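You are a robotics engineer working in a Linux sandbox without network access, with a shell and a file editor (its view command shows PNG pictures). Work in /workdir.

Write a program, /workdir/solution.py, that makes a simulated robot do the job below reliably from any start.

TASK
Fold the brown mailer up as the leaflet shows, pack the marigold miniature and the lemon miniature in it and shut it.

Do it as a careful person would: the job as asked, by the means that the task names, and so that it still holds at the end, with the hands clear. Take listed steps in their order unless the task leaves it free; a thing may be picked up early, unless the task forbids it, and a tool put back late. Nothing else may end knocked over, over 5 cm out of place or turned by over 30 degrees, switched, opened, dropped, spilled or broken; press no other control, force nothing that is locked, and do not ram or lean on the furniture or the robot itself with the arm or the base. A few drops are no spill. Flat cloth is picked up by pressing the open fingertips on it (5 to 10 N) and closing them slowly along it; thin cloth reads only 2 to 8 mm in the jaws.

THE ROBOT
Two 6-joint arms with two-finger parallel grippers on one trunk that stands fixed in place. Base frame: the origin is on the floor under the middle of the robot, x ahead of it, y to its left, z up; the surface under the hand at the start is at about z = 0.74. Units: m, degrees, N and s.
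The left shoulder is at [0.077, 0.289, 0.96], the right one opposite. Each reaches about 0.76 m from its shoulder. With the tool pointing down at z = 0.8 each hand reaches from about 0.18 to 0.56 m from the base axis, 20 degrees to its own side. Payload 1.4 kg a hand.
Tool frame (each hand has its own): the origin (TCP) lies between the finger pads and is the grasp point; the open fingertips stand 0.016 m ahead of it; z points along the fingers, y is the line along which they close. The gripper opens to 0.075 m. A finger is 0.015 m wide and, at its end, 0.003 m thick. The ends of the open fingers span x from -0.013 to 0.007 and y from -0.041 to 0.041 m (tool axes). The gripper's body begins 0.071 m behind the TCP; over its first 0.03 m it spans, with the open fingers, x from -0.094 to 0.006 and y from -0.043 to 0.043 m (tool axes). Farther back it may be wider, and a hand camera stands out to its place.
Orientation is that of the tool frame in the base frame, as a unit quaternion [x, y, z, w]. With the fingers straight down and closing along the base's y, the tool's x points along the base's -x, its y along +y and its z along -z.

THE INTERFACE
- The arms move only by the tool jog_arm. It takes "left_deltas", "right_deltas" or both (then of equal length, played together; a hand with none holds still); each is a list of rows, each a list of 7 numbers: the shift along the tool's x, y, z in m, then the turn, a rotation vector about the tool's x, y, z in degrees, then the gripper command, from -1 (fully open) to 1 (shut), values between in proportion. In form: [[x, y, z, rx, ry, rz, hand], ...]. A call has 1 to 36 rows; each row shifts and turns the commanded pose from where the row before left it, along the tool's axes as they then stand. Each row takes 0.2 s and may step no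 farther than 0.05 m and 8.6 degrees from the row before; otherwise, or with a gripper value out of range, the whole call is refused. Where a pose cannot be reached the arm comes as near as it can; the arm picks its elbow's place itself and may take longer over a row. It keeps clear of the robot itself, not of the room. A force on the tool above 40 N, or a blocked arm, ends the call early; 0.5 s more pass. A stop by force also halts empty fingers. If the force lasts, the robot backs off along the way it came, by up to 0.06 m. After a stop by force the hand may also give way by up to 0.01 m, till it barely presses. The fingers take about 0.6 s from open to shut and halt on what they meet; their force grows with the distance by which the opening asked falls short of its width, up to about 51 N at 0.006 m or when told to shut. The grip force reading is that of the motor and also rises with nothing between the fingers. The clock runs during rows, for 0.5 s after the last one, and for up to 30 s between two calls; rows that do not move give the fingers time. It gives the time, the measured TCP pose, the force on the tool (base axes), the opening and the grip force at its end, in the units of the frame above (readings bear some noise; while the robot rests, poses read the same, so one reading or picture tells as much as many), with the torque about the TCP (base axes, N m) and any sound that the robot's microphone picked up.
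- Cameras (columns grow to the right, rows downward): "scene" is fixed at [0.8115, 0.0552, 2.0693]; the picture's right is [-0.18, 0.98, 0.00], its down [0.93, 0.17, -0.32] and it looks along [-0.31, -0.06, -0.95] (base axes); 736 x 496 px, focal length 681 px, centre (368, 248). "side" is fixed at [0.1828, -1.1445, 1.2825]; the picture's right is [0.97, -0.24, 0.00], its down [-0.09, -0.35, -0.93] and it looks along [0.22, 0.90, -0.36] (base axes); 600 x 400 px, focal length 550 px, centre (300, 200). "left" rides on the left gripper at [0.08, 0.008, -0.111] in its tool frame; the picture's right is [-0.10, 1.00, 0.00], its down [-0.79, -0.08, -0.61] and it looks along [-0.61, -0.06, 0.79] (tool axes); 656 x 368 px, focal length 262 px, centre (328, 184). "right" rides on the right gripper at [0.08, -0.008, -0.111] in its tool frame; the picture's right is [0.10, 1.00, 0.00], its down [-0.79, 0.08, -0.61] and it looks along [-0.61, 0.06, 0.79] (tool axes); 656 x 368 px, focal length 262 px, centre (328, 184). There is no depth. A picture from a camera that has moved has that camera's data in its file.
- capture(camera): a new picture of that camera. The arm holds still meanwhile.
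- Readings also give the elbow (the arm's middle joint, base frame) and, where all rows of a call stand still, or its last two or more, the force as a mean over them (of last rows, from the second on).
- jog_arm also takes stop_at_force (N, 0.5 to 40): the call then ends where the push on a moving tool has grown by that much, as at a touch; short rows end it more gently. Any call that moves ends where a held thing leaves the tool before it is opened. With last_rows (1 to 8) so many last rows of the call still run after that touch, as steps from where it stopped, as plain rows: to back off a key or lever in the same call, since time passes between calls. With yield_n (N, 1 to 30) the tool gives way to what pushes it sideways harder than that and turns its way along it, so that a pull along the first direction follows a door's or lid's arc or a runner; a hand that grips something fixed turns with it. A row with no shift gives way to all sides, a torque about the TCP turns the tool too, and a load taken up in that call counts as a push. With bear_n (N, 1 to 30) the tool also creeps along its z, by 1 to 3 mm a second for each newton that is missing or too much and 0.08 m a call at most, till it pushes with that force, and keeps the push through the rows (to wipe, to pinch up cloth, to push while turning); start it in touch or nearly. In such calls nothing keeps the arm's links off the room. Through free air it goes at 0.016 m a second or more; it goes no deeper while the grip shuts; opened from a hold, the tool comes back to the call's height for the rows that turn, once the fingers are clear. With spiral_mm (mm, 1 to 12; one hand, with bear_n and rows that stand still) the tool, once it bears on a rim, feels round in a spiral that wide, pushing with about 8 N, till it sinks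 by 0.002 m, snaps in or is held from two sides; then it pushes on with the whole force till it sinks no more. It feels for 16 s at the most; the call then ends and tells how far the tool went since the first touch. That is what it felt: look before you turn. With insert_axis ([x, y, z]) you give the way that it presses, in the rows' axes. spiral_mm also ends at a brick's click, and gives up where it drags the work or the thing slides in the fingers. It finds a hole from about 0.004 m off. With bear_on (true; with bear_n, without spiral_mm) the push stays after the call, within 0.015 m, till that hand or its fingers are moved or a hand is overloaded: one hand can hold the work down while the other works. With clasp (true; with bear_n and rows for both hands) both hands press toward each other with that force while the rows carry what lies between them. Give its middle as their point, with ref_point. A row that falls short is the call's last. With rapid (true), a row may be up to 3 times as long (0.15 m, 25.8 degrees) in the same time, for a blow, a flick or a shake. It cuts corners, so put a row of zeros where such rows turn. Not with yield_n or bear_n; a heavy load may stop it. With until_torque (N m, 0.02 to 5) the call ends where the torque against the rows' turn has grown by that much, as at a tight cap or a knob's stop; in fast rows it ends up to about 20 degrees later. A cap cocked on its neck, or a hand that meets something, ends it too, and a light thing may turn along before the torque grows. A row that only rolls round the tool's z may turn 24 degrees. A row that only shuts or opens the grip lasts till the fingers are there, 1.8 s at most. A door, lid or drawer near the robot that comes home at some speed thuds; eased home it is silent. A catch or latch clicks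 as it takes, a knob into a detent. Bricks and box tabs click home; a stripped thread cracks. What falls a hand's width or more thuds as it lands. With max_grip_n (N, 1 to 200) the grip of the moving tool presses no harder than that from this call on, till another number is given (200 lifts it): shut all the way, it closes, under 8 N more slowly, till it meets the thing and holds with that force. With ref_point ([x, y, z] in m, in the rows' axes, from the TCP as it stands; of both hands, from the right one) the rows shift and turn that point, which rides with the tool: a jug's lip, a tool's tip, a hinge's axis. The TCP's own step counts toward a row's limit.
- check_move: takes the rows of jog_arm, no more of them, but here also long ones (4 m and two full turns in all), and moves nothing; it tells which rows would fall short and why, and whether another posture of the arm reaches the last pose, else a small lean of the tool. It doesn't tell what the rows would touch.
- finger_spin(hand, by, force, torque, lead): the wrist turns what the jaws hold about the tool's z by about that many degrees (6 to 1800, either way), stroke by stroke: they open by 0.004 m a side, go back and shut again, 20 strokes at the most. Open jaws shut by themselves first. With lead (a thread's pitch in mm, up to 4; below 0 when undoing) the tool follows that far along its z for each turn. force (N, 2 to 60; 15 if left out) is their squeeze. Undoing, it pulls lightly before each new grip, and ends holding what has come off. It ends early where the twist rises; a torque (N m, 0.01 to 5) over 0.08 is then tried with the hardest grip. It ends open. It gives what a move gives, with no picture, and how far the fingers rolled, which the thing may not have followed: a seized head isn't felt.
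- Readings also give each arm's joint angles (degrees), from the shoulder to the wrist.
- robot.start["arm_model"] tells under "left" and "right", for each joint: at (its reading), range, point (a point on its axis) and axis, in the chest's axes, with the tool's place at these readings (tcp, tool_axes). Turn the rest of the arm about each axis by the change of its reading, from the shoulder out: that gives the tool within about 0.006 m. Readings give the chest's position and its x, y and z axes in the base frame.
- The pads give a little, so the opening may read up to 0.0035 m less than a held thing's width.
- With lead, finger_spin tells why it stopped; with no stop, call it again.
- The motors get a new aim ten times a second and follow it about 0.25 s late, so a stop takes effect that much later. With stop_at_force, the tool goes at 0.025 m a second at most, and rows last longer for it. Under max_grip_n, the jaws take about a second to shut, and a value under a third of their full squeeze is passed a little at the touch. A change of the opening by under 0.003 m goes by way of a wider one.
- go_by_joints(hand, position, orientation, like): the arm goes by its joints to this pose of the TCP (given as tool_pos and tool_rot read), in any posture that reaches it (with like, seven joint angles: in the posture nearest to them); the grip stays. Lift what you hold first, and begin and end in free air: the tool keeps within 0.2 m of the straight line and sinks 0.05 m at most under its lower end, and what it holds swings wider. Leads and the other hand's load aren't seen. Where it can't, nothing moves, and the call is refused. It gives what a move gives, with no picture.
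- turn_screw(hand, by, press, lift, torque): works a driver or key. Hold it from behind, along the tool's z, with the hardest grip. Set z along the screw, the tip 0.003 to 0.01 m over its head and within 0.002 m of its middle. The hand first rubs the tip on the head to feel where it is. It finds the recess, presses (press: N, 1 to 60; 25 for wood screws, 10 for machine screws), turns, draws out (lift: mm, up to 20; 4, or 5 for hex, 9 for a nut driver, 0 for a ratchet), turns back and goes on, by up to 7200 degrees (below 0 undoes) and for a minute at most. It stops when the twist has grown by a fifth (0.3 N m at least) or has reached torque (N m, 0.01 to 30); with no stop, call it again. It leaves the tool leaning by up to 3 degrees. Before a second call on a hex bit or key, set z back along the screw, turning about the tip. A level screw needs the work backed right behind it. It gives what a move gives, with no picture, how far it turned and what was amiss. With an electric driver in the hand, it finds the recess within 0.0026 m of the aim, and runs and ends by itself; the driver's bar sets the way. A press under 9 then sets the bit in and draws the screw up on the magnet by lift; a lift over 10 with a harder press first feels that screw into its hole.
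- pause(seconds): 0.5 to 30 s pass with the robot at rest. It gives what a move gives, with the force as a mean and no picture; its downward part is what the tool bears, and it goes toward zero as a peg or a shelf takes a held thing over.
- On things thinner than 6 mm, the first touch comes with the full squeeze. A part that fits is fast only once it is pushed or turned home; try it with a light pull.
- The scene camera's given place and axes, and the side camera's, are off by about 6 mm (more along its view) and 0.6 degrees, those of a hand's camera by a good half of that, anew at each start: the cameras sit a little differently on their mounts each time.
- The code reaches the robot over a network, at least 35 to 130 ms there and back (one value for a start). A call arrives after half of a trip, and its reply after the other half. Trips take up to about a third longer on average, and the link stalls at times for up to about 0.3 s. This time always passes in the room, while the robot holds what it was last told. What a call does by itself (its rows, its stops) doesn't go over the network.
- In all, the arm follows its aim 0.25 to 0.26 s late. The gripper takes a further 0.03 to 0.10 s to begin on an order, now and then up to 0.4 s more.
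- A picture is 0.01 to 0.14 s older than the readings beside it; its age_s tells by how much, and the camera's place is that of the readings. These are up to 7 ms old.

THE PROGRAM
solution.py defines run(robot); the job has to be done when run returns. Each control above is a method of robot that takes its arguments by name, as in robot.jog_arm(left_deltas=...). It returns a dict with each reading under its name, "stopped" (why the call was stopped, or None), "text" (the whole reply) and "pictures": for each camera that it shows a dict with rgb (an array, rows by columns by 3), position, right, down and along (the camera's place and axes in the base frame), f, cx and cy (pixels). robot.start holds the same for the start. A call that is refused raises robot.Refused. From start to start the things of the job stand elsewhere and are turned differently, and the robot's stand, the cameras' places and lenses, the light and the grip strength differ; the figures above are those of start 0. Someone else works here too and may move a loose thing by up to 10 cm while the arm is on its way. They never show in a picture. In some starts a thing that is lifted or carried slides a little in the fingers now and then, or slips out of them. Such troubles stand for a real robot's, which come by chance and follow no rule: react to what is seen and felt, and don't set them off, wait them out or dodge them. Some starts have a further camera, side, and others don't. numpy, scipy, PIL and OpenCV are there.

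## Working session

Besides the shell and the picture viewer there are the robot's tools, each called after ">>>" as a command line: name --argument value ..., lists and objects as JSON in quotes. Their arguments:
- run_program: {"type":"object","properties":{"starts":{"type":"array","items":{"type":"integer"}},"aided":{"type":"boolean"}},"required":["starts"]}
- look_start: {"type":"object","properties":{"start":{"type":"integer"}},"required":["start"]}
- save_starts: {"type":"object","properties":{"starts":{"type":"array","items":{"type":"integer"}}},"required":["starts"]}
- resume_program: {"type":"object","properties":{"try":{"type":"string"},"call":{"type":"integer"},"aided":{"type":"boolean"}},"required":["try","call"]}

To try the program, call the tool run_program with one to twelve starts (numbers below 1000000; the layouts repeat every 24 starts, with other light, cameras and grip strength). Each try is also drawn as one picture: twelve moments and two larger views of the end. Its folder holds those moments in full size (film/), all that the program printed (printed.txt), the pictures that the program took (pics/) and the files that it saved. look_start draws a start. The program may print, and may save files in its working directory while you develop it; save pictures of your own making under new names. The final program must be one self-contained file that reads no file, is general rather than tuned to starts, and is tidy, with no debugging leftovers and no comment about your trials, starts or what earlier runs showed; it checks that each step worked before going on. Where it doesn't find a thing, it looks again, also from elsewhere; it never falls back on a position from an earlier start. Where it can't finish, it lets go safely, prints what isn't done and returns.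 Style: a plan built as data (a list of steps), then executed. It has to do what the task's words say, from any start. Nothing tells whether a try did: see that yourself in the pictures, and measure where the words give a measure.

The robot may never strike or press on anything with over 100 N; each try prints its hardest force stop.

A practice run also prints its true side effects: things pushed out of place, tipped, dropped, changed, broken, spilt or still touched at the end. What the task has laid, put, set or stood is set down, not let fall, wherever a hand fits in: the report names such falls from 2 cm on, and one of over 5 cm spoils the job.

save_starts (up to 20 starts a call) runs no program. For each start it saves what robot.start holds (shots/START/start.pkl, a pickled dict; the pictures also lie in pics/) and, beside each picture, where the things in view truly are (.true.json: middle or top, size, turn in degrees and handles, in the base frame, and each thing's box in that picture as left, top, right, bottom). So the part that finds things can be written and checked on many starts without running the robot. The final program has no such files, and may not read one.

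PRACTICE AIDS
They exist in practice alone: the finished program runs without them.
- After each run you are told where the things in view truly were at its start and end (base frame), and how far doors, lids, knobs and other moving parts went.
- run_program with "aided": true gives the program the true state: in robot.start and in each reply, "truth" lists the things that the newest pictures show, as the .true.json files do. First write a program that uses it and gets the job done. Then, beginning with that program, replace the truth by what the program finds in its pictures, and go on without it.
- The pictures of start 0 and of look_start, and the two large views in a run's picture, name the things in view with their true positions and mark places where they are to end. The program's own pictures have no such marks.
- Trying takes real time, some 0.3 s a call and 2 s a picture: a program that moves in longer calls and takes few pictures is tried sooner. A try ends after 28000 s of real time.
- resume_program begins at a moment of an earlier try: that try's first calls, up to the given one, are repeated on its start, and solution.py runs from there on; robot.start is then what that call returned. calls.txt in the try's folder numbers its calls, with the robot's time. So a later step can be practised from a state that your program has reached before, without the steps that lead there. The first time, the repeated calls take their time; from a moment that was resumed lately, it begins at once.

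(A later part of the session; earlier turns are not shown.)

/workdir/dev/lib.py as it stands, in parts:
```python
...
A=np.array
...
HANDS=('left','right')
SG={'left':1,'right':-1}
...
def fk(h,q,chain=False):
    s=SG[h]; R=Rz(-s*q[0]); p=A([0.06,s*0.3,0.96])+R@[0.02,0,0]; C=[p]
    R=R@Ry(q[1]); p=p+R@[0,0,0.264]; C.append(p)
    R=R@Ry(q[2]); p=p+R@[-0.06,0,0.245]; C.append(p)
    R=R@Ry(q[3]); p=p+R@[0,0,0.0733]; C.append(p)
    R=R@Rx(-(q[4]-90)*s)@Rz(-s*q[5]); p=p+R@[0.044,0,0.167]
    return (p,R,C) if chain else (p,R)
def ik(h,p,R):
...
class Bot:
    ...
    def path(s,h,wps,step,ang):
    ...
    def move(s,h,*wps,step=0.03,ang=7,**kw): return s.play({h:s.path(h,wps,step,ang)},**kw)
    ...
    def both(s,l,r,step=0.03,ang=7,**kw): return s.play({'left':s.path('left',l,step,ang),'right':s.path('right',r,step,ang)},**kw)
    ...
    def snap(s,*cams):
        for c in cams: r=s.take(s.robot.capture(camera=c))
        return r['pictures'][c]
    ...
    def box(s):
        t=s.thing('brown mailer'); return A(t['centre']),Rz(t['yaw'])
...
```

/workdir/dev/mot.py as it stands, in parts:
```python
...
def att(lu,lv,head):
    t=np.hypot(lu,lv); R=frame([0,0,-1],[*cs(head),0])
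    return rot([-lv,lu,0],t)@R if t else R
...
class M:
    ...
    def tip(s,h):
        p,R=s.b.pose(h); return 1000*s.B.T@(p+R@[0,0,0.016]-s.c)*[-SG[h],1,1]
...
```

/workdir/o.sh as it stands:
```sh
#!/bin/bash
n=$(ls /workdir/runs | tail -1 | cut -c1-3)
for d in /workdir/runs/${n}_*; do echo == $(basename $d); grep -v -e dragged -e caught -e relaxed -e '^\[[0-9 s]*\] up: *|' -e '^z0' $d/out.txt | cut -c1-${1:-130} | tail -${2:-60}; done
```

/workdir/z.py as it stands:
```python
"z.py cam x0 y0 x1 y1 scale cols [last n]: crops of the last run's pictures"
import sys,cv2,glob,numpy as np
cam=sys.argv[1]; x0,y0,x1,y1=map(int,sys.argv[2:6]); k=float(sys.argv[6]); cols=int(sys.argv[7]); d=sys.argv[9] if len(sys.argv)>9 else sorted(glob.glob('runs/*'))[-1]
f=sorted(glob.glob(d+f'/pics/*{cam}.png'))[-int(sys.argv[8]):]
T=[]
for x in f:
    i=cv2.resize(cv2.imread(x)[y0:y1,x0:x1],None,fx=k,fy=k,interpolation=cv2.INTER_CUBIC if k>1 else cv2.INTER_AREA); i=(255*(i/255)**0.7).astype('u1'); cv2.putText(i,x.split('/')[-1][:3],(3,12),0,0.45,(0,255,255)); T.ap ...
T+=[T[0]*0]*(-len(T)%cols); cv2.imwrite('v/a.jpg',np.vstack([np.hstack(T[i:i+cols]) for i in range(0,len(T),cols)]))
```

>>> resume_program --try "038_start4" --call 63 --aided true

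```text
start 4: the program ran to its end; ended at 254 s after 43 calls; force stops 1, the hardest at 122 N; side effects: mailer is still touched; picture: runs/051_start4/film.png
truly, at the start (base frame, m): brown mailer middle [0.454, 0.009, 0.741], turned -48.0 degrees; marigold miniature middle [0.494, 0.405, 0.748], turned 73.0 degrees; brown mailer inside top [0.457, 0.012, 0.742], turned -48.0 degrees; lemon miniature middle [0.462, -0.319, 0.748], turned -31.0 degrees; brown mailer front wall middle [0.394, -0.045, 0.741], turned to 0.0 degrees (shut 90.0, open 0.0); brown mailer left front ear middle [0.32, 0.038, 0.741], turned to -0.0 degrees (shut 90.0, open 0.0); brown mailer right front ear middle [0.47, -0.127, 0.741], turned to -0.0 degrees (shut 90.0, open 0.0); brown mailer left inner wall middle [0.335, 0.139, 0.741], turned to 0.0 degrees (shut 90.0, open 0.0); brown mailer left wall top middle [0.354, 0.118, 0.741], turned to 0.0 degrees (shut 90.0, open 0.0); brown mailer left outer wall middle [0.374, 0.096, 0.741], turned to -0.0 degrees (shut 90.0, open 0.0); brown mailer left back ear middle [0.437, 0.145, 0.741], turned to 0.0 degrees (shut 90.0, open 0.0); brown mailer right outer wall middle [0.533, -0.078, 0.741], turned to -0.0 degrees (shut 90.0, open 0.0); brown mailer right wall top middle [0.553, -0.1, 0.741], turned to 0.0 degrees (shut 90.0, open 0.0); brown mailer right inner wall middle [0.572, -0.121, 0.741], turned to 0.0 degrees (shut 90.0, open 0.0); brown mailer back wall middle [0.513, 0.063, 0.741], turned to -0.0 degrees (shut 90.0, open 0.0); brown mailer left lid wing middle [0.504, 0.193, 0.741], turned to 0.0 degrees (shut 90.0, open 0.0)
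truly, at the end (base frame, m): brown mailer middle [0.436, 0.015, 0.741], turned -95.0 degrees; marigold miniature middle [0.494, 0.405, 0.748], turned 73.0 degrees; brown mailer inside top [0.44, 0.014, 0.742], turned -95.0 degrees; lemon miniature middle [0.462, -0.319, 0.748], turned -31.0 degrees; brown mailer right front ear middle [0.394, -0.072, 0.77], turned to 87.4 degrees (shut 90.0, open 0.0); brown mailer left front ear middle [0.384, 0.131, 0.766], turned to -9.1 degrees (shut 90.0, open 0.0); brown mailer front wall middle [0.378, 0.019, 0.767], turned to 81.3 degrees (shut 90.0, open 0.0); brown mailer right outer wall middle [0.426, -0.103, 0.741], turned to 0.2 degrees (shut 90.0, open 0.0); brown mailer back wall middle [0.5, 0.009, 0.766], turned to 66.9 degrees (shut 90.0, open 0.0); brown mailer right back ear middle [0.479, -0.098, 0.769], turned to 30.2 degrees (shut 90.0, open 0.0); brown mailer right wall top middle [0.423, -0.132, 0.741], turned to 0.5 degrees (shut 90.0, open 0.0); brown mailer left outer wall middle [0.446, 0.132, 0.741], turned to 0.0 degrees (shut 90.0, open 0.0); brown mailer left wall top middle [0.448, 0.161, 0.741], turned to 0.2 degrees (shut 90.0, open 0.0); brown mailer left inner wall middle [0.451, 0.19, 0.741], turned to 0.4 degrees (shut 90.0, open 0.0); brown mailer right inner wall middle [0.421, -0.161, 0.742], turned to 0.1 degrees (shut 90.0, open 0.0); brown mailer lid middle [0.521, 0.007, 0.842], turned to 10.9 degrees (shut 90.0, open 0.0)
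truly, parts that move: brown mailer front wall turns from 90 (shut) to 0 (open) degrees: 0 at the start, 0 to 88.7 on the way, 81.3 at the end; brown mailer left front ear turns from 90 (shut) to 0 (open) degrees: -0 at the start, -9.2 to -0 on the way, -9.1 at the end; brown mailer right front ear turns from 90 (shut) to 0 (open) degrees: -0 at the start, -9.2 to 151.3 on the way, 87.4 at the end; brown mailer left inner wall turns from 90 (shut) to 0 (open) degrees: 0 at the start, 0 to 0.7 on the way, 0.4 at the end; brown mailer left wall top turns from 90 (shut) to 0 (open) degrees: 0 at the start, -0.6 to 0.2 on the way, 0.2 at the end; brown mailer left outer wall turns from 90 (shut) to 0 (open) degrees: -0 at the start, -0 to 0.6 on the way, 0 at the end; brown mailer left back ear turns from 90 (shut) to 0 (open) degrees: 0 at the start, -6.8 to 108.8 on the way, 62.2 at the end; brown mailer right outer wall turns from 90 (shut) to 0 (open) degrees: -0 at the start, -0 to 0.2 on the way, 0.2 at the end
```

```bash
cd /workdir; ./o.sh 200 60
```

```text
== 051_start4
[64 158s] start box [0.437, 0.018, 0.741] -90.0 t0 B=90 F=88 L=13 lbe=-7 lfe=-9 li=1 rfe=-9
   >> ['the left forearm leant on something, up to 5 N']
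   >> ['the left forearm leant on something, up to 5 N']
[71 172s] hold inside: B=71 F=88 L=10 lbe=-7 lfe=-9 rfe=-9 | box 1 -0 0 t0 l[37 -6 11] F[-1  0 24]
[75 183s] 60: B=78 F=88 L=11 lbe=-7 lfe=-9 rbe=62 rfe=-9 | box 0 0 0 t0 r[107  17   3] F[ 2  3 -4]
[76 184s] 100: B=54 F=88 L=11 lbe=-5 lfe=-9 rbe=59 rfe=-9 | box 0 0 0 t0 r[86 16  7] F[ 3 -4  3]
[77 187s] top: B=66 F=88 L=10 lbe=-4 lfe=-9 rbe=30 rfe=-9 | box 0 0 0 t0 r[56 42 15] F[ 1  0 -5]
[80 195s] off: B=66 F=88 L=10 lbe=-4 lfe=-9 rbe=30 rfe=-9 | box 0 0 0 t0 r[149  13  32] F[-2  4 -5]
[82 201s] 60: B=66 F=89 L=10 lbe=-4 lfe=-9 rbe=30 rfe=72 | box 0 0 0 t0 r[105 -18  18] F[ 0 -4  3]
[83 202s] 100: B=66 F=86 L=10 lbe=-4 lfe=-9 rbe=30 rfe=104 | box 0 0 0 t0 r[ 83 -15  17] F[ 2 -5  3]
[84 204s] top: B=66 F=82 L=10 lbe=-4 lfe=-9 rbe=30 rfe=148 | box 0 0 0 t0 r[ 58 -31  14] F[ 1 -4  3]
[87 212s] off: B=66 F=81 L=10 lbe=-4 lfe=-9 rbe=30 rfe=88 | box 0 0 0 t0 r[146 -18  37] F[ 0  4 -5]
[95 227s] hold inside: B=69 F=81 L=10 lbe=-4 lfe=-9 rbe=30 rfe=88 | box -4 -9 1 t0 r[ 44 -10  -2] F[ 1 -3 19]
[100 239s] 60: B=84 F=81 L=10 lbe=66 lfe=-9 rbe=30 rfe=88 | box 0 0 0 t0 l[105  23  18] F[11  0  8]
[101 240s] 100: B=74 F=81 L=9 lbe=96 lfe=-9 rbe=30 rfe=88 | box 0 0 0 t0 l[82 24 21] F[4 0 6]
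[102 243s] top: B=53 F=81 L=11 lbe=108 lfe=-9 rbe=30 rfe=87 | box 6 8 -6 t0 l[58 48 24] F[ 9 -6 10]
[105 251s] off: B=67 F=81 L=11 lbe=62 lfe=-9 rbe=30 rfe=87 | box 6 8 -6 t0 l[150  12  35] F[ 0  3 -5]
   STOP: stopped in row 12 (left hand): the force on the tool passed its limit at 122 N (the readings are from after the stop); the commanded pose is now the measured one
HALT
```

```bash
cd /workdir
python - <<'E'
import cv2,numpy as np,glob
T=[]
for s in range(24):
    a=cv2.imread(glob.glob(f'shots/{s}/pics/*scene.png')[0]); a=cv2.resize(a,(330,222),interpolation=cv2.INTER_AREA); cv2.putText(a,str(s),(3,14),0,0.5,(0,255,255),1); T.append(a)
cv2.imwrite('v/a.jpg',np.vstack([np.hstack(T[i:i+6]) for i in range(0,24,6)]),[1,88])
E
ls shots/0 shots/0/pics; cat shots/0/pics/*left.json
```

```text
shots/0:
pics
start.pkl

shots/0/pics:
000_left.json
000_left.png
000_left.true.json
000_right.json
000_right.png
000_right.true.json
000_scene.json
000_scene.png
000_scene.true.json
000_side.json
000_side.png
000_side.true.json
{"position": [0.2356, 0.1171, 1.0626], "right": [0.1061, 0.9944, -0.0019], "down": [0.7801, -0.082, 0.6203], "along": [0.6166, -0.0673, -0.7844], "f": 262.4, "cx": 328.0, "cy": 184.0, "age_s": 0.019}
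```

View /workdir/v/a.jpg

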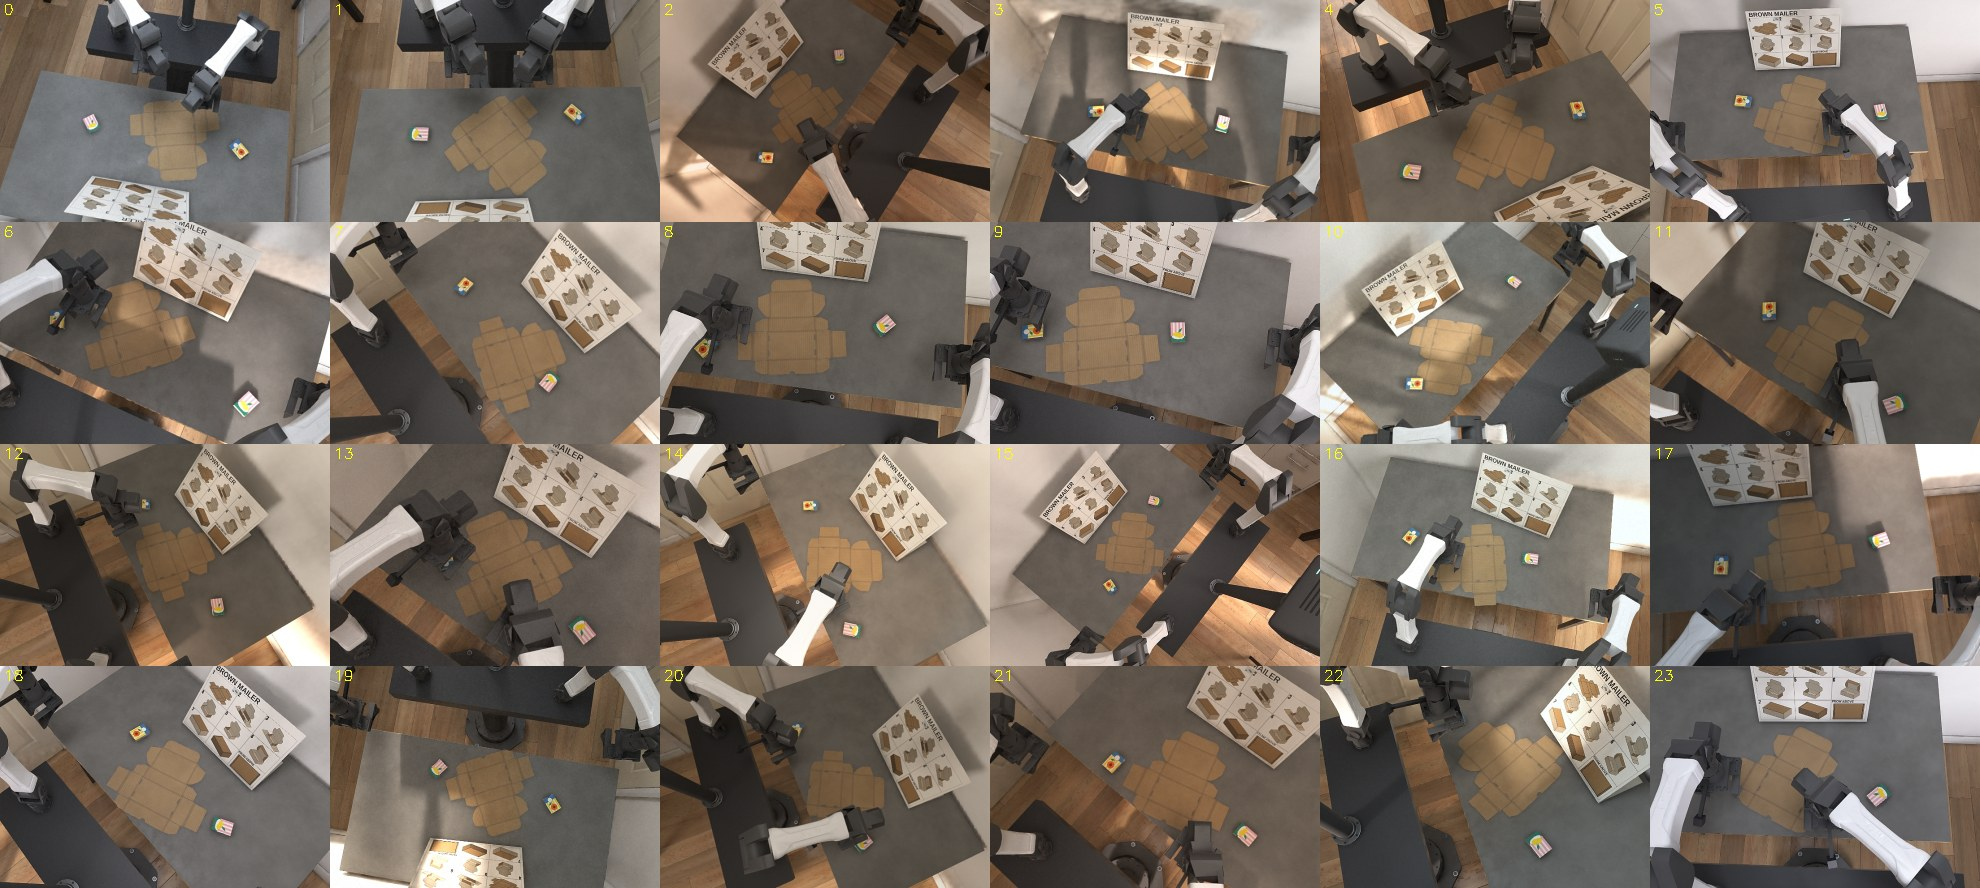

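```bash
cd /workdir; cat > solution.py <<'E'
import sys; sys.path.insert(0,'/workdir/dev')
from mot import *
@guard
def run(robot):
    b=Bot(robot); rng=np.random.default_rng(2); c,B=b.box(); c=c+B@[0,0.04,0]; c[0]=min(c[0],0.46)
    b.both([([0.3,0.4,0.97],D,1)],[([0.3,-0.4,0.97],D,1)]); b.snap('scene')
    for h in HANDS:
        Q=[]
        while len(Q)<18:
            lu,lv=rng.uniform(-45,35),SG[h]*rng.uniform(-20,50)
            if np.hypot(lu,lv)>52: continue
            R=att(lu,lv,rng.uniform(0,360)); tip=A([c[0]+rng.uniform(-.1,.08),c[1]+SG[h]*rng.uniform(-.04,.16),rng.uniform(.81,.86)]); p=tip-R@[0,0,0.016]
            q,mg=ik(h,p,R); cam=p+R@[0.08,0,-0.111]; al=R@[-.61,0,.79]
            if mg>8 and q[2]>35 and al[2]<-0.5 and cam[2]>0.87 and tip[0]>0.33 and np.linalg.norm((cam+al*(cam[2]-0.74)/-al[2]-c)[:2])<0.14: Q.append(q)
        q0=ik(h,*b.cmd[h])[0]
        while Q:
            q=Q.pop(int(np.argmin([np.linalg.norm(x-q0) for x in Q])))
            W=[fk(h,q0+(q-q0)*t) for t in np.linspace(0,1,7)[1:]]; W=[(p+[0,0,max(0,0.825-p[2])],R) for p,R in W[:-1]]+W[-1:]
            b.move(h,*W,step=0.03); b.snap(h); q0=q
        qq=ik(h,A([0.3,SG[h]*0.4,0.97]),D)[0]; b.move(h,*[fk(h,q0+(qq-q0)*t) for t in np.linspace(0,1,7)[1:]])
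    b.snap('scene')
E
```

```text
(no output)
```

>>> run_program --starts '[4,28,1,19]' --aided true

```text
start 4: the program ran to its end; ended at 111 s after 77 calls; force stops 0; side effects: none; picture: runs/052_start4/film.png
truly, at the start (base frame, m): brown mailer middle [0.454, 0.009, 0.741], turned -48.0 degrees; marigold miniature middle [0.494, 0.405, 0.748], turned 73.0 degrees; brown mailer inside top [0.457, 0.012, 0.742], turned -48.0 degrees; lemon miniature middle [0.462, -0.319, 0.748], turned -31.0 degrees; brown mailer front wall middle [0.394, -0.045, 0.741], turned to 0.0 degrees (shut 90.0, open 0.0); brown mailer left front ear middle [0.32, 0.038, 0.741], turned to -0.0 degrees (shut 90.0, open 0.0); brown mailer right front ear middle [0.47, -0.127, 0.741], turned to -0.0 degrees (shut 90.0, open 0.0); brown mailer left inner wall middle [0.335, 0.139, 0.741], turned to 0.0 degrees (shut 90.0, open 0.0); brown mailer left wall top middle [0.354, 0.118, 0.741], turned to 0.0 degrees (shut 90.0, open 0.0); brown mailer left outer wall middle [0.374, 0.096, 0.741], turned to -0.0 degrees (shut 90.0, open 0.0); brown mailer left back ear middle [0.437, 0.145, 0.741], turned to 0.0 degrees (shut 90.0, open 0.0); brown mailer right outer wall middle [0.533, -0.078, 0.741], turned to -0.0 degrees (shut 90.0, open 0.0); brown mailer right wall top middle [0.553, -0.1, 0.741], turned to 0.0 degrees (shut 90.0, open 0.0); brown mailer right inner wall middle [0.572, -0.121, 0.741], turned to 0.0 degrees (shut 90.0, open 0.0); brown mailer back wall middle [0.513, 0.063, 0.741], turned to -0.0 degrees (shut 90.0, open 0.0); brown mailer left lid wing middle [0.504, 0.193, 0.741], turned to 0.0 degrees (shut 90.0, open 0.0)
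truly, at the end (base frame, m): brown mailer middle [0.454, 0.009, 0.741], turned -48.0 degrees; marigold miniature middle [0.494, 0.405, 0.748], turned 73.0 degrees; brown mailer inside top [0.457, 0.012, 0.742], turned -48.0 degrees; lemon miniature middle [0.462, -0.319, 0.748], turned -31.0 degrees; brown mailer left inner wall middle [0.335, 0.139, 0.741], turned to 0.0 degrees (shut 90.0, open 0.0); brown mailer left wall top middle [0.354, 0.118, 0.741], turned to 0.0 degrees (shut 90.0, open 0.0); brown mailer left back ear middle [0.437, 0.145, 0.741], turned to 0.0 degrees (shut 90.0, open 0.0); brown mailer left lid wing middle [0.504, 0.193, 0.741], turned to 0.0 degrees (shut 90.0, open 0.0); brown mailer left outer wall middle [0.374, 0.096, 0.741], turned to -0.0 degrees (shut 90.0, open 0.0); brown mailer right front ear middle [0.47, -0.127, 0.741], turned to -0.0 degrees (shut 90.0, open 0.0); brown mailer left front ear middle [0.32, 0.038, 0.741], turned to -0.0 degrees (shut 90.0, open 0.0); brown mailer front wall middle [0.394, -0.045, 0.741], turned to 0.0 degrees (shut 90.0, open 0.0)
truly, parts that move: brown mailer front wall turns from 90 (shut) to 0 (open) degrees: 0 at the start, 0 to 0 on the way, 0 at the end; brown mailer left front ear turns from 90 (shut) to 0 (open) degrees: -0 at the start, -0 to -0 on the way, -0 at the end; brown mailer right front ear turns from 90 (shut) to 0 (open) degrees: -0 at the start, -0 to -0 on the way, -0 at the end; brown mailer left inner wall turns from 90 (shut) to 0 (open) degrees: 0 at the start, 0 to 0 on the way, 0 at the end; brown mailer left wall top turns from 90 (shut) to 0 (open) degrees: 0 at the start, 0 to 0 on the way, 0 at the end; brown mailer left outer wall turns from 90 (shut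) to 0 (open) degrees: -0 at the start, -0 to -0 on the way, -0 at the end; brown mailer left back ear turns from 90 (shut) to 0 (open) degrees: 0 at the start, 0 to 0 on the way, 0 at the end; brown mailer right outer wall turns from 90 (shut) to 0 (open) degrees: -0 at the start, -0 to -0 on the way, -0 at the end

start 28: the program ran to its end; ended at 111 s after 77 calls; force stops 0; side effects: none; picture: runs/052_start28/film.png
truly, at the start (base frame, m): brown mailer middle [0.454, 0.009, 0.741], turned -48.0 degrees; marigold miniature middle [0.494, 0.405, 0.748], turned 73.0 degrees; brown mailer inside top [0.457, 0.012, 0.742], turned -48.0 degrees; lemon miniature middle [0.462, -0.319, 0.748], turned -31.0 degrees; brown mailer front wall middle [0.394, -0.045, 0.741], turned to 0.0 degrees (shut 90.0, open 0.0); brown mailer right front ear middle [0.47, -0.127, 0.741], turned to -0.0 degrees (shut 90.0, open 0.0); brown mailer left front ear middle [0.32, 0.038, 0.741], turned to -0.0 degrees (shut 90.0, open 0.0); brown mailer right outer wall middle [0.533, -0.078, 0.741], turned to -0.0 degrees (shut 90.0, open 0.0); brown mailer left outer wall middle [0.374, 0.096, 0.741], turned to -0.0 degrees (shut 90.0, open 0.0); brown mailer right wall top middle [0.553, -0.1, 0.741], turned to 0.0 degrees (shut 90.0, open 0.0); brown mailer left wall top middle [0.354, 0.118, 0.741], turned to 0.0 degrees (shut 90.0, open 0.0); brown mailer right inner wall middle [0.572, -0.121, 0.741], turned to 0.0 degrees (shut 90.0, open 0.0); brown mailer left inner wall middle [0.335, 0.139, 0.741], turned to 0.0 degrees (shut 90.0, open 0.0); brown mailer back wall middle [0.513, 0.063, 0.741], turned to -0.0 degrees (shut 90.0, open 0.0);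 brown mailer right back ear middle [0.587, -0.021, 0.741], turned to 0.0 degrees (shut 90.0, open 0.0); brown mailer left back ear middle [0.437, 0.145, 0.741], turned to 0.0 degrees (shut 90.0, open 0.0)
truly, at the end (base frame, m): brown mailer middle [0.454, 0.009, 0.741], turned -48.0 degrees; marigold miniature middle [0.494, 0.405, 0.748], turned 73.0 degrees; brown mailer inside top [0.457, 0.012, 0.742], turned -48.0 degrees; lemon miniature middle [0.462, -0.319, 0.748], turned -31.0 degrees; brown mailer left inner wall middle [0.335, 0.139, 0.741], turned to 0.0 degrees (shut 90.0, open 0.0); brown mailer left wall top middle [0.354, 0.118, 0.741], turned to 0.0 degrees (shut 90.0, open 0.0); brown mailer left back ear middle [0.437, 0.145, 0.741], turned to 0.0 degrees (shut 90.0, open 0.0); brown mailer left lid wing middle [0.504, 0.193, 0.741], turned to 0.0 degrees (shut 90.0, open 0.0); brown mailer left outer wall middle [0.374, 0.096, 0.741], turned to -0.0 degrees (shut 90.0, open 0.0); brown mailer right front ear middle [0.47, -0.127, 0.741], turned to -0.0 degrees (shut 90.0, open 0.0); brown mailer left front ear middle [0.32, 0.038, 0.741], turned to -0.0 degrees (shut 90.0, open 0.0); brown mailer front wall middle [0.394, -0.045, 0.741], turned to 0.0 degrees (shut 90.0, open 0.0)
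truly, parts that move: brown mailer front wall turns from 90 (shut) to 0 (open) degrees: 0 at the start, 0 to 0 on the way, 0 at the end; brown mailer right front ear turns from 90 (shut) to 0 (open) degrees: -0 at the start, -0 to -0 on the way, -0 at the end; brown mailer left front ear turns from 90 (shut) to 0 (open) degrees: -0 at the start, -0 to -0 on the way, -0 at the end; brown mailer right outer wall turns from 90 (shut) to 0 (open) degrees: -0 at the start, -0 to -0 on the way, -0 at the end; brown mailer left outer wall turns from 90 (shut) to 0 (open) degrees: -0 at the start, -0 to -0 on the way, -0 at the end; brown mailer right wall top turns from 90 (shut) to 0 (open) degrees: 0 at the start, 0 to 0 on the way, 0 at the end; brown mailer left wall top turns from 90 (shut) to 0 (open) degrees: 0 at the start, 0 to 0 on the way, 0 at the end; brown mailer right inner wall turns from 90 (shut) to 0 (open) degrees: 0 at the start, 0 to 0 on the way, 0 at the end

start 1: the program ran to its end; ended at 99 s after 77 calls; force stops 0; side effects: none; picture: runs/052_start1/film.png
truly, at the start (base frame, m): brown mailer middle [0.503, -0.051, 0.741], turned -53.0 degrees; marigold miniature middle [0.434, 0.288, 0.748], turned 136.0 degrees; brown mailer inside top [0.506, -0.048, 0.742], turned -53.0 degrees; lemon miniature middle [0.513, -0.344, 0.748], turned -2.0 degrees; brown mailer left inner wall middle [0.398, 0.09, 0.741], turned to 0.0 degrees (shut 90.0, open 0.0); brown mailer left wall top middle [0.415, 0.067, 0.741], turned to 0.0 degrees (shut 90.0, open 0.0); brown mailer left front ear middle [0.373, -0.009, 0.741], turned to -0.0 degrees (shut 90.0, open 0.0); brown mailer left outer wall middle [0.433, 0.044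, 0.741], turned to -0.0 degrees (shut 90.0, open 0.0); brown mailer left back ear middle [0.5, 0.086, 0.741], turned to 0.0 degrees (shut 90.0, open 0.0); brown mailer front wall middle [0.439, -0.099, 0.741], turned to 0.0 degrees (shut 90.0, open 0.0); brown mailer right front ear middle [0.507, -0.187, 0.741], turned to -0.0 degrees (shut 90.0, open 0.0); brown mailer left lid wing middle [0.571, 0.128, 0.741], turned to 0.0 degrees (shut 90.0, open 0.0); brown mailer back wall middle [0.568, -0.003, 0.741], turned to -0.0 degrees (shut 90.0, open 0.0); brown mailer right outer wall middle [0.574, -0.145, 0.741], turned to -0.0 degrees (shut 90.0, open 0.0); brown mailer lid middle [0.631, 0.045, 0.741], turned to -0.0 degrees (shut 90.0, open 0.0); brown mailer right wall top middle [0.591, -0.169, 0.741], turned to 0.0 degrees (shut 90.0, open 0.0)
truly, at the end (base frame, m): brown mailer middle [0.503, -0.051, 0.741], turned -53.0 degrees; marigold miniature middle [0.434, 0.288, 0.748], turned 136.0 degrees; brown mailer inside top [0.506, -0.048, 0.742], turned -53.0 degrees; lemon miniature middle [0.513, -0.344, 0.748], turned -2.0 degrees; brown mailer right front ear middle [0.507, -0.187, 0.741], turned to -0.0 degrees (shut 90.0, open 0.0); brown mailer left inner wall middle [0.398, 0.09, 0.741], turned to 0.0 degrees (shut 90.0, open 0.0); brown mailer front wall middle [0.439, -0.099, 0.741], turned to 0.0 degrees (shut 90.0, open 0.0); brown mailer left wall top middle [0.415, 0.067, 0.741], turned to 0.0 degrees (shut 90.0, open 0.0); brown mailer right wall top middle [0.591, -0.169, 0.741], turned to 0.0 degrees (shut 90.0, open 0.0); brown mailer right inner wall middle [0.609, -0.192, 0.741], turned to 0.0 degrees (shut 90.0, open 0.0); brown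 mailer right outer wall middle [0.574, -0.145, 0.741], turned to -0.0 degrees (shut 90.0, open 0.0); brown mailer left back ear middle [0.5, 0.086, 0.741], turned to 0.0 degrees (shut 90.0, open 0.0); brown mailer left outer wall middle [0.433, 0.044, 0.741], turned to -0.0 degrees (shut 90.0, open 0.0); brown mailer left lid wing middle [0.571, 0.128, 0.741], turned to 0.0 degrees (shut 90.0, open 0.0)
truly, parts that move: brown mailer left inner wall turns from 90 (shut) to 0 (open) degrees: 0 at the start, 0 to 0 on the way, 0 at the end; brown mailer left wall top turns from 90 (shut) to 0 (open) degrees: 0 at the start, 0 to 0 on the way, 0 at the end; brown mailer left front ear turns from 90 (shut) to 0 (open) degrees: -0 at the start, -0 to -0 on the way, -0 at the end; brown mailer left outer wall turns from 90 (shut) to 0 (open) degrees: -0 at the start, -0 to -0 on the way, -0 at the end; brown mailer left back ear turns from 90 (shut) to 0 (open) degrees: 0 at the start, 0 to 0 on the way, 0 at the end; brown mailer front wall turns from 90 (shut) to 0 (open) degrees: 0 at the start, 0 to 0 on the way, 0 at the end; brown mailer right front ear turns from 90 (shut) to 0 (open) degrees: -0 at the start, -0 to -0 on the way, -0 at the end; brown mailer left lid wing turns from 90 (shut) to 0 (open) degrees: 0 at the start, 0 to 0 on the way, 0 at the end

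start 19: the program ran to its end; ended at 108 s after 77 calls; force stops 0; side effects: none; picture: runs/052_start19/film.png
truly, at the start (base frame, m): brown mailer middle [0.451, 0.051, 0.741], turned -64.0 degrees; marigold miniature middle [0.521, 0.352, 0.748], turned -50.0 degrees; brown mailer inside top [0.454, 0.053, 0.742], turned -64.0 degrees; lemon miniature middle [0.446, -0.192, 0.748], turned 53.0 degrees; brown mailer left inner wall middle [0.374, 0.209, 0.741], turned to 0.0 degrees (shut 90.0, open 0.0); brown mailer left wall top middle [0.386, 0.183, 0.741], turned to 0.0 degrees (shut 90.0, open 0.0); brown mailer left outer wall middle [0.399, 0.157, 0.741], turned to -0.0 degrees (shut 90.0, open 0.0)
truly, at the end (base frame, m): brown mailer middle [0.451, 0.051, 0.741], turned -64.0 degrees; marigold miniature middle [0.521, 0.352, 0.748], turned -50.0 degrees; brown mailer inside top [0.454, 0.053, 0.742], turned -64.0 degrees; lemon miniature middle [0.446, -0.192, 0.748], turned 53.0 degrees; brown mailer left inner wall middle [0.374, 0.209, 0.741], turned to 0.0 degrees (shut 90.0, open 0.0); brown mailer left wall top middle [0.386, 0.183, 0.741], turned to 0.0 degrees (shut 90.0, open 0.0); brown mailer left outer wall middle [0.399, 0.157, 0.741], turned to -0.0 degrees (shut 90.0, open 0.0); brown mailer left back ear middle [0.473, 0.186, 0.741], turned to 0.0 degrees (shut 90.0, open 0.0); brown mailer left front ear middle [0.331, 0.117, 0.741], turned to -0.0 degrees (shut 90.0, open 0.0); brown mailer left lid wing middle [0.551, 0.214, 0.741], turned to 0.0 degrees (shut 90.0, open 0.0); brown mailer right front ear middle [0.429, -0.084, 0.741], turned to -0.0 degrees (shut 90.0, open 0.0); brown mailer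 right inner wall middle [0.528, -0.108, 0.741], turned to 0.0 degrees (shut 90.0, open 0.0); brown mailer back wall middle [0.523, 0.086, 0.741], turned to -0.0 degrees (shut 90.0, open 0.0); brown mailer front wall middle [0.379, 0.016, 0.741], turned to 0.0 degrees (shut 90.0, open 0.0); brown mailer right wall top middle [0.515, -0.082, 0.741], turned to 0.0 degrees (shut 90.0, open 0.0)
truly, parts that move: brown mailer left inner wall turns from 90 (shut) to 0 (open) degrees: 0 at the start, 0 to 0 on the way, 0 at the end; brown mailer left wall top turns from 90 (shut) to 0 (open) degrees: 0 at the start, 0 to 0 on the way, 0 at the end; brown mailer left outer wall turns from 90 (shut) to 0 (open) degrees: -0 at the start, -0 to -0 on the way, -0 at the end; brown mailer left back ear turns from 90 (shut) to 0 (open) degrees: 0 at the start, 0 to 0 on the way, 0 at the end; brown mailer left front ear turns from 90 (shut) to 0 (open) degrees: -0 at the start, -0 to -0 on the way, -0 at the end; brown mailer left lid wing turns from 90 (shut) to 0 (open) degrees: 0 at the start, 0 to 0 on the way, 0 at the end; brown mailer right front ear turns from 90 (shut) to 0 (open) degrees: -0 at the start, -0 to -0 on the way, -0 at the end; brown mailer right inner wall turns from 90 (shut) to 0 (open) degrees: 0 at the start, 0 to 0 on the way, 0 at the end
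```

```bash
cd /workdir; for d in runs/052*; do cat $d/out.txt; ls $d/pics | wc -l; done; python z.py left 0 0 656 368 0.6 3 9 runs/052_start4
```

```text
84
84
84
84cat: runs/052_start1/out.txt: No such file or directory
cat: runs/052_start19/out.txt: No such file or directory
cat: runs/052_start28/out.txt: No such file or directory
cat: runs/052_start4/out.txt: No such file or directory
```

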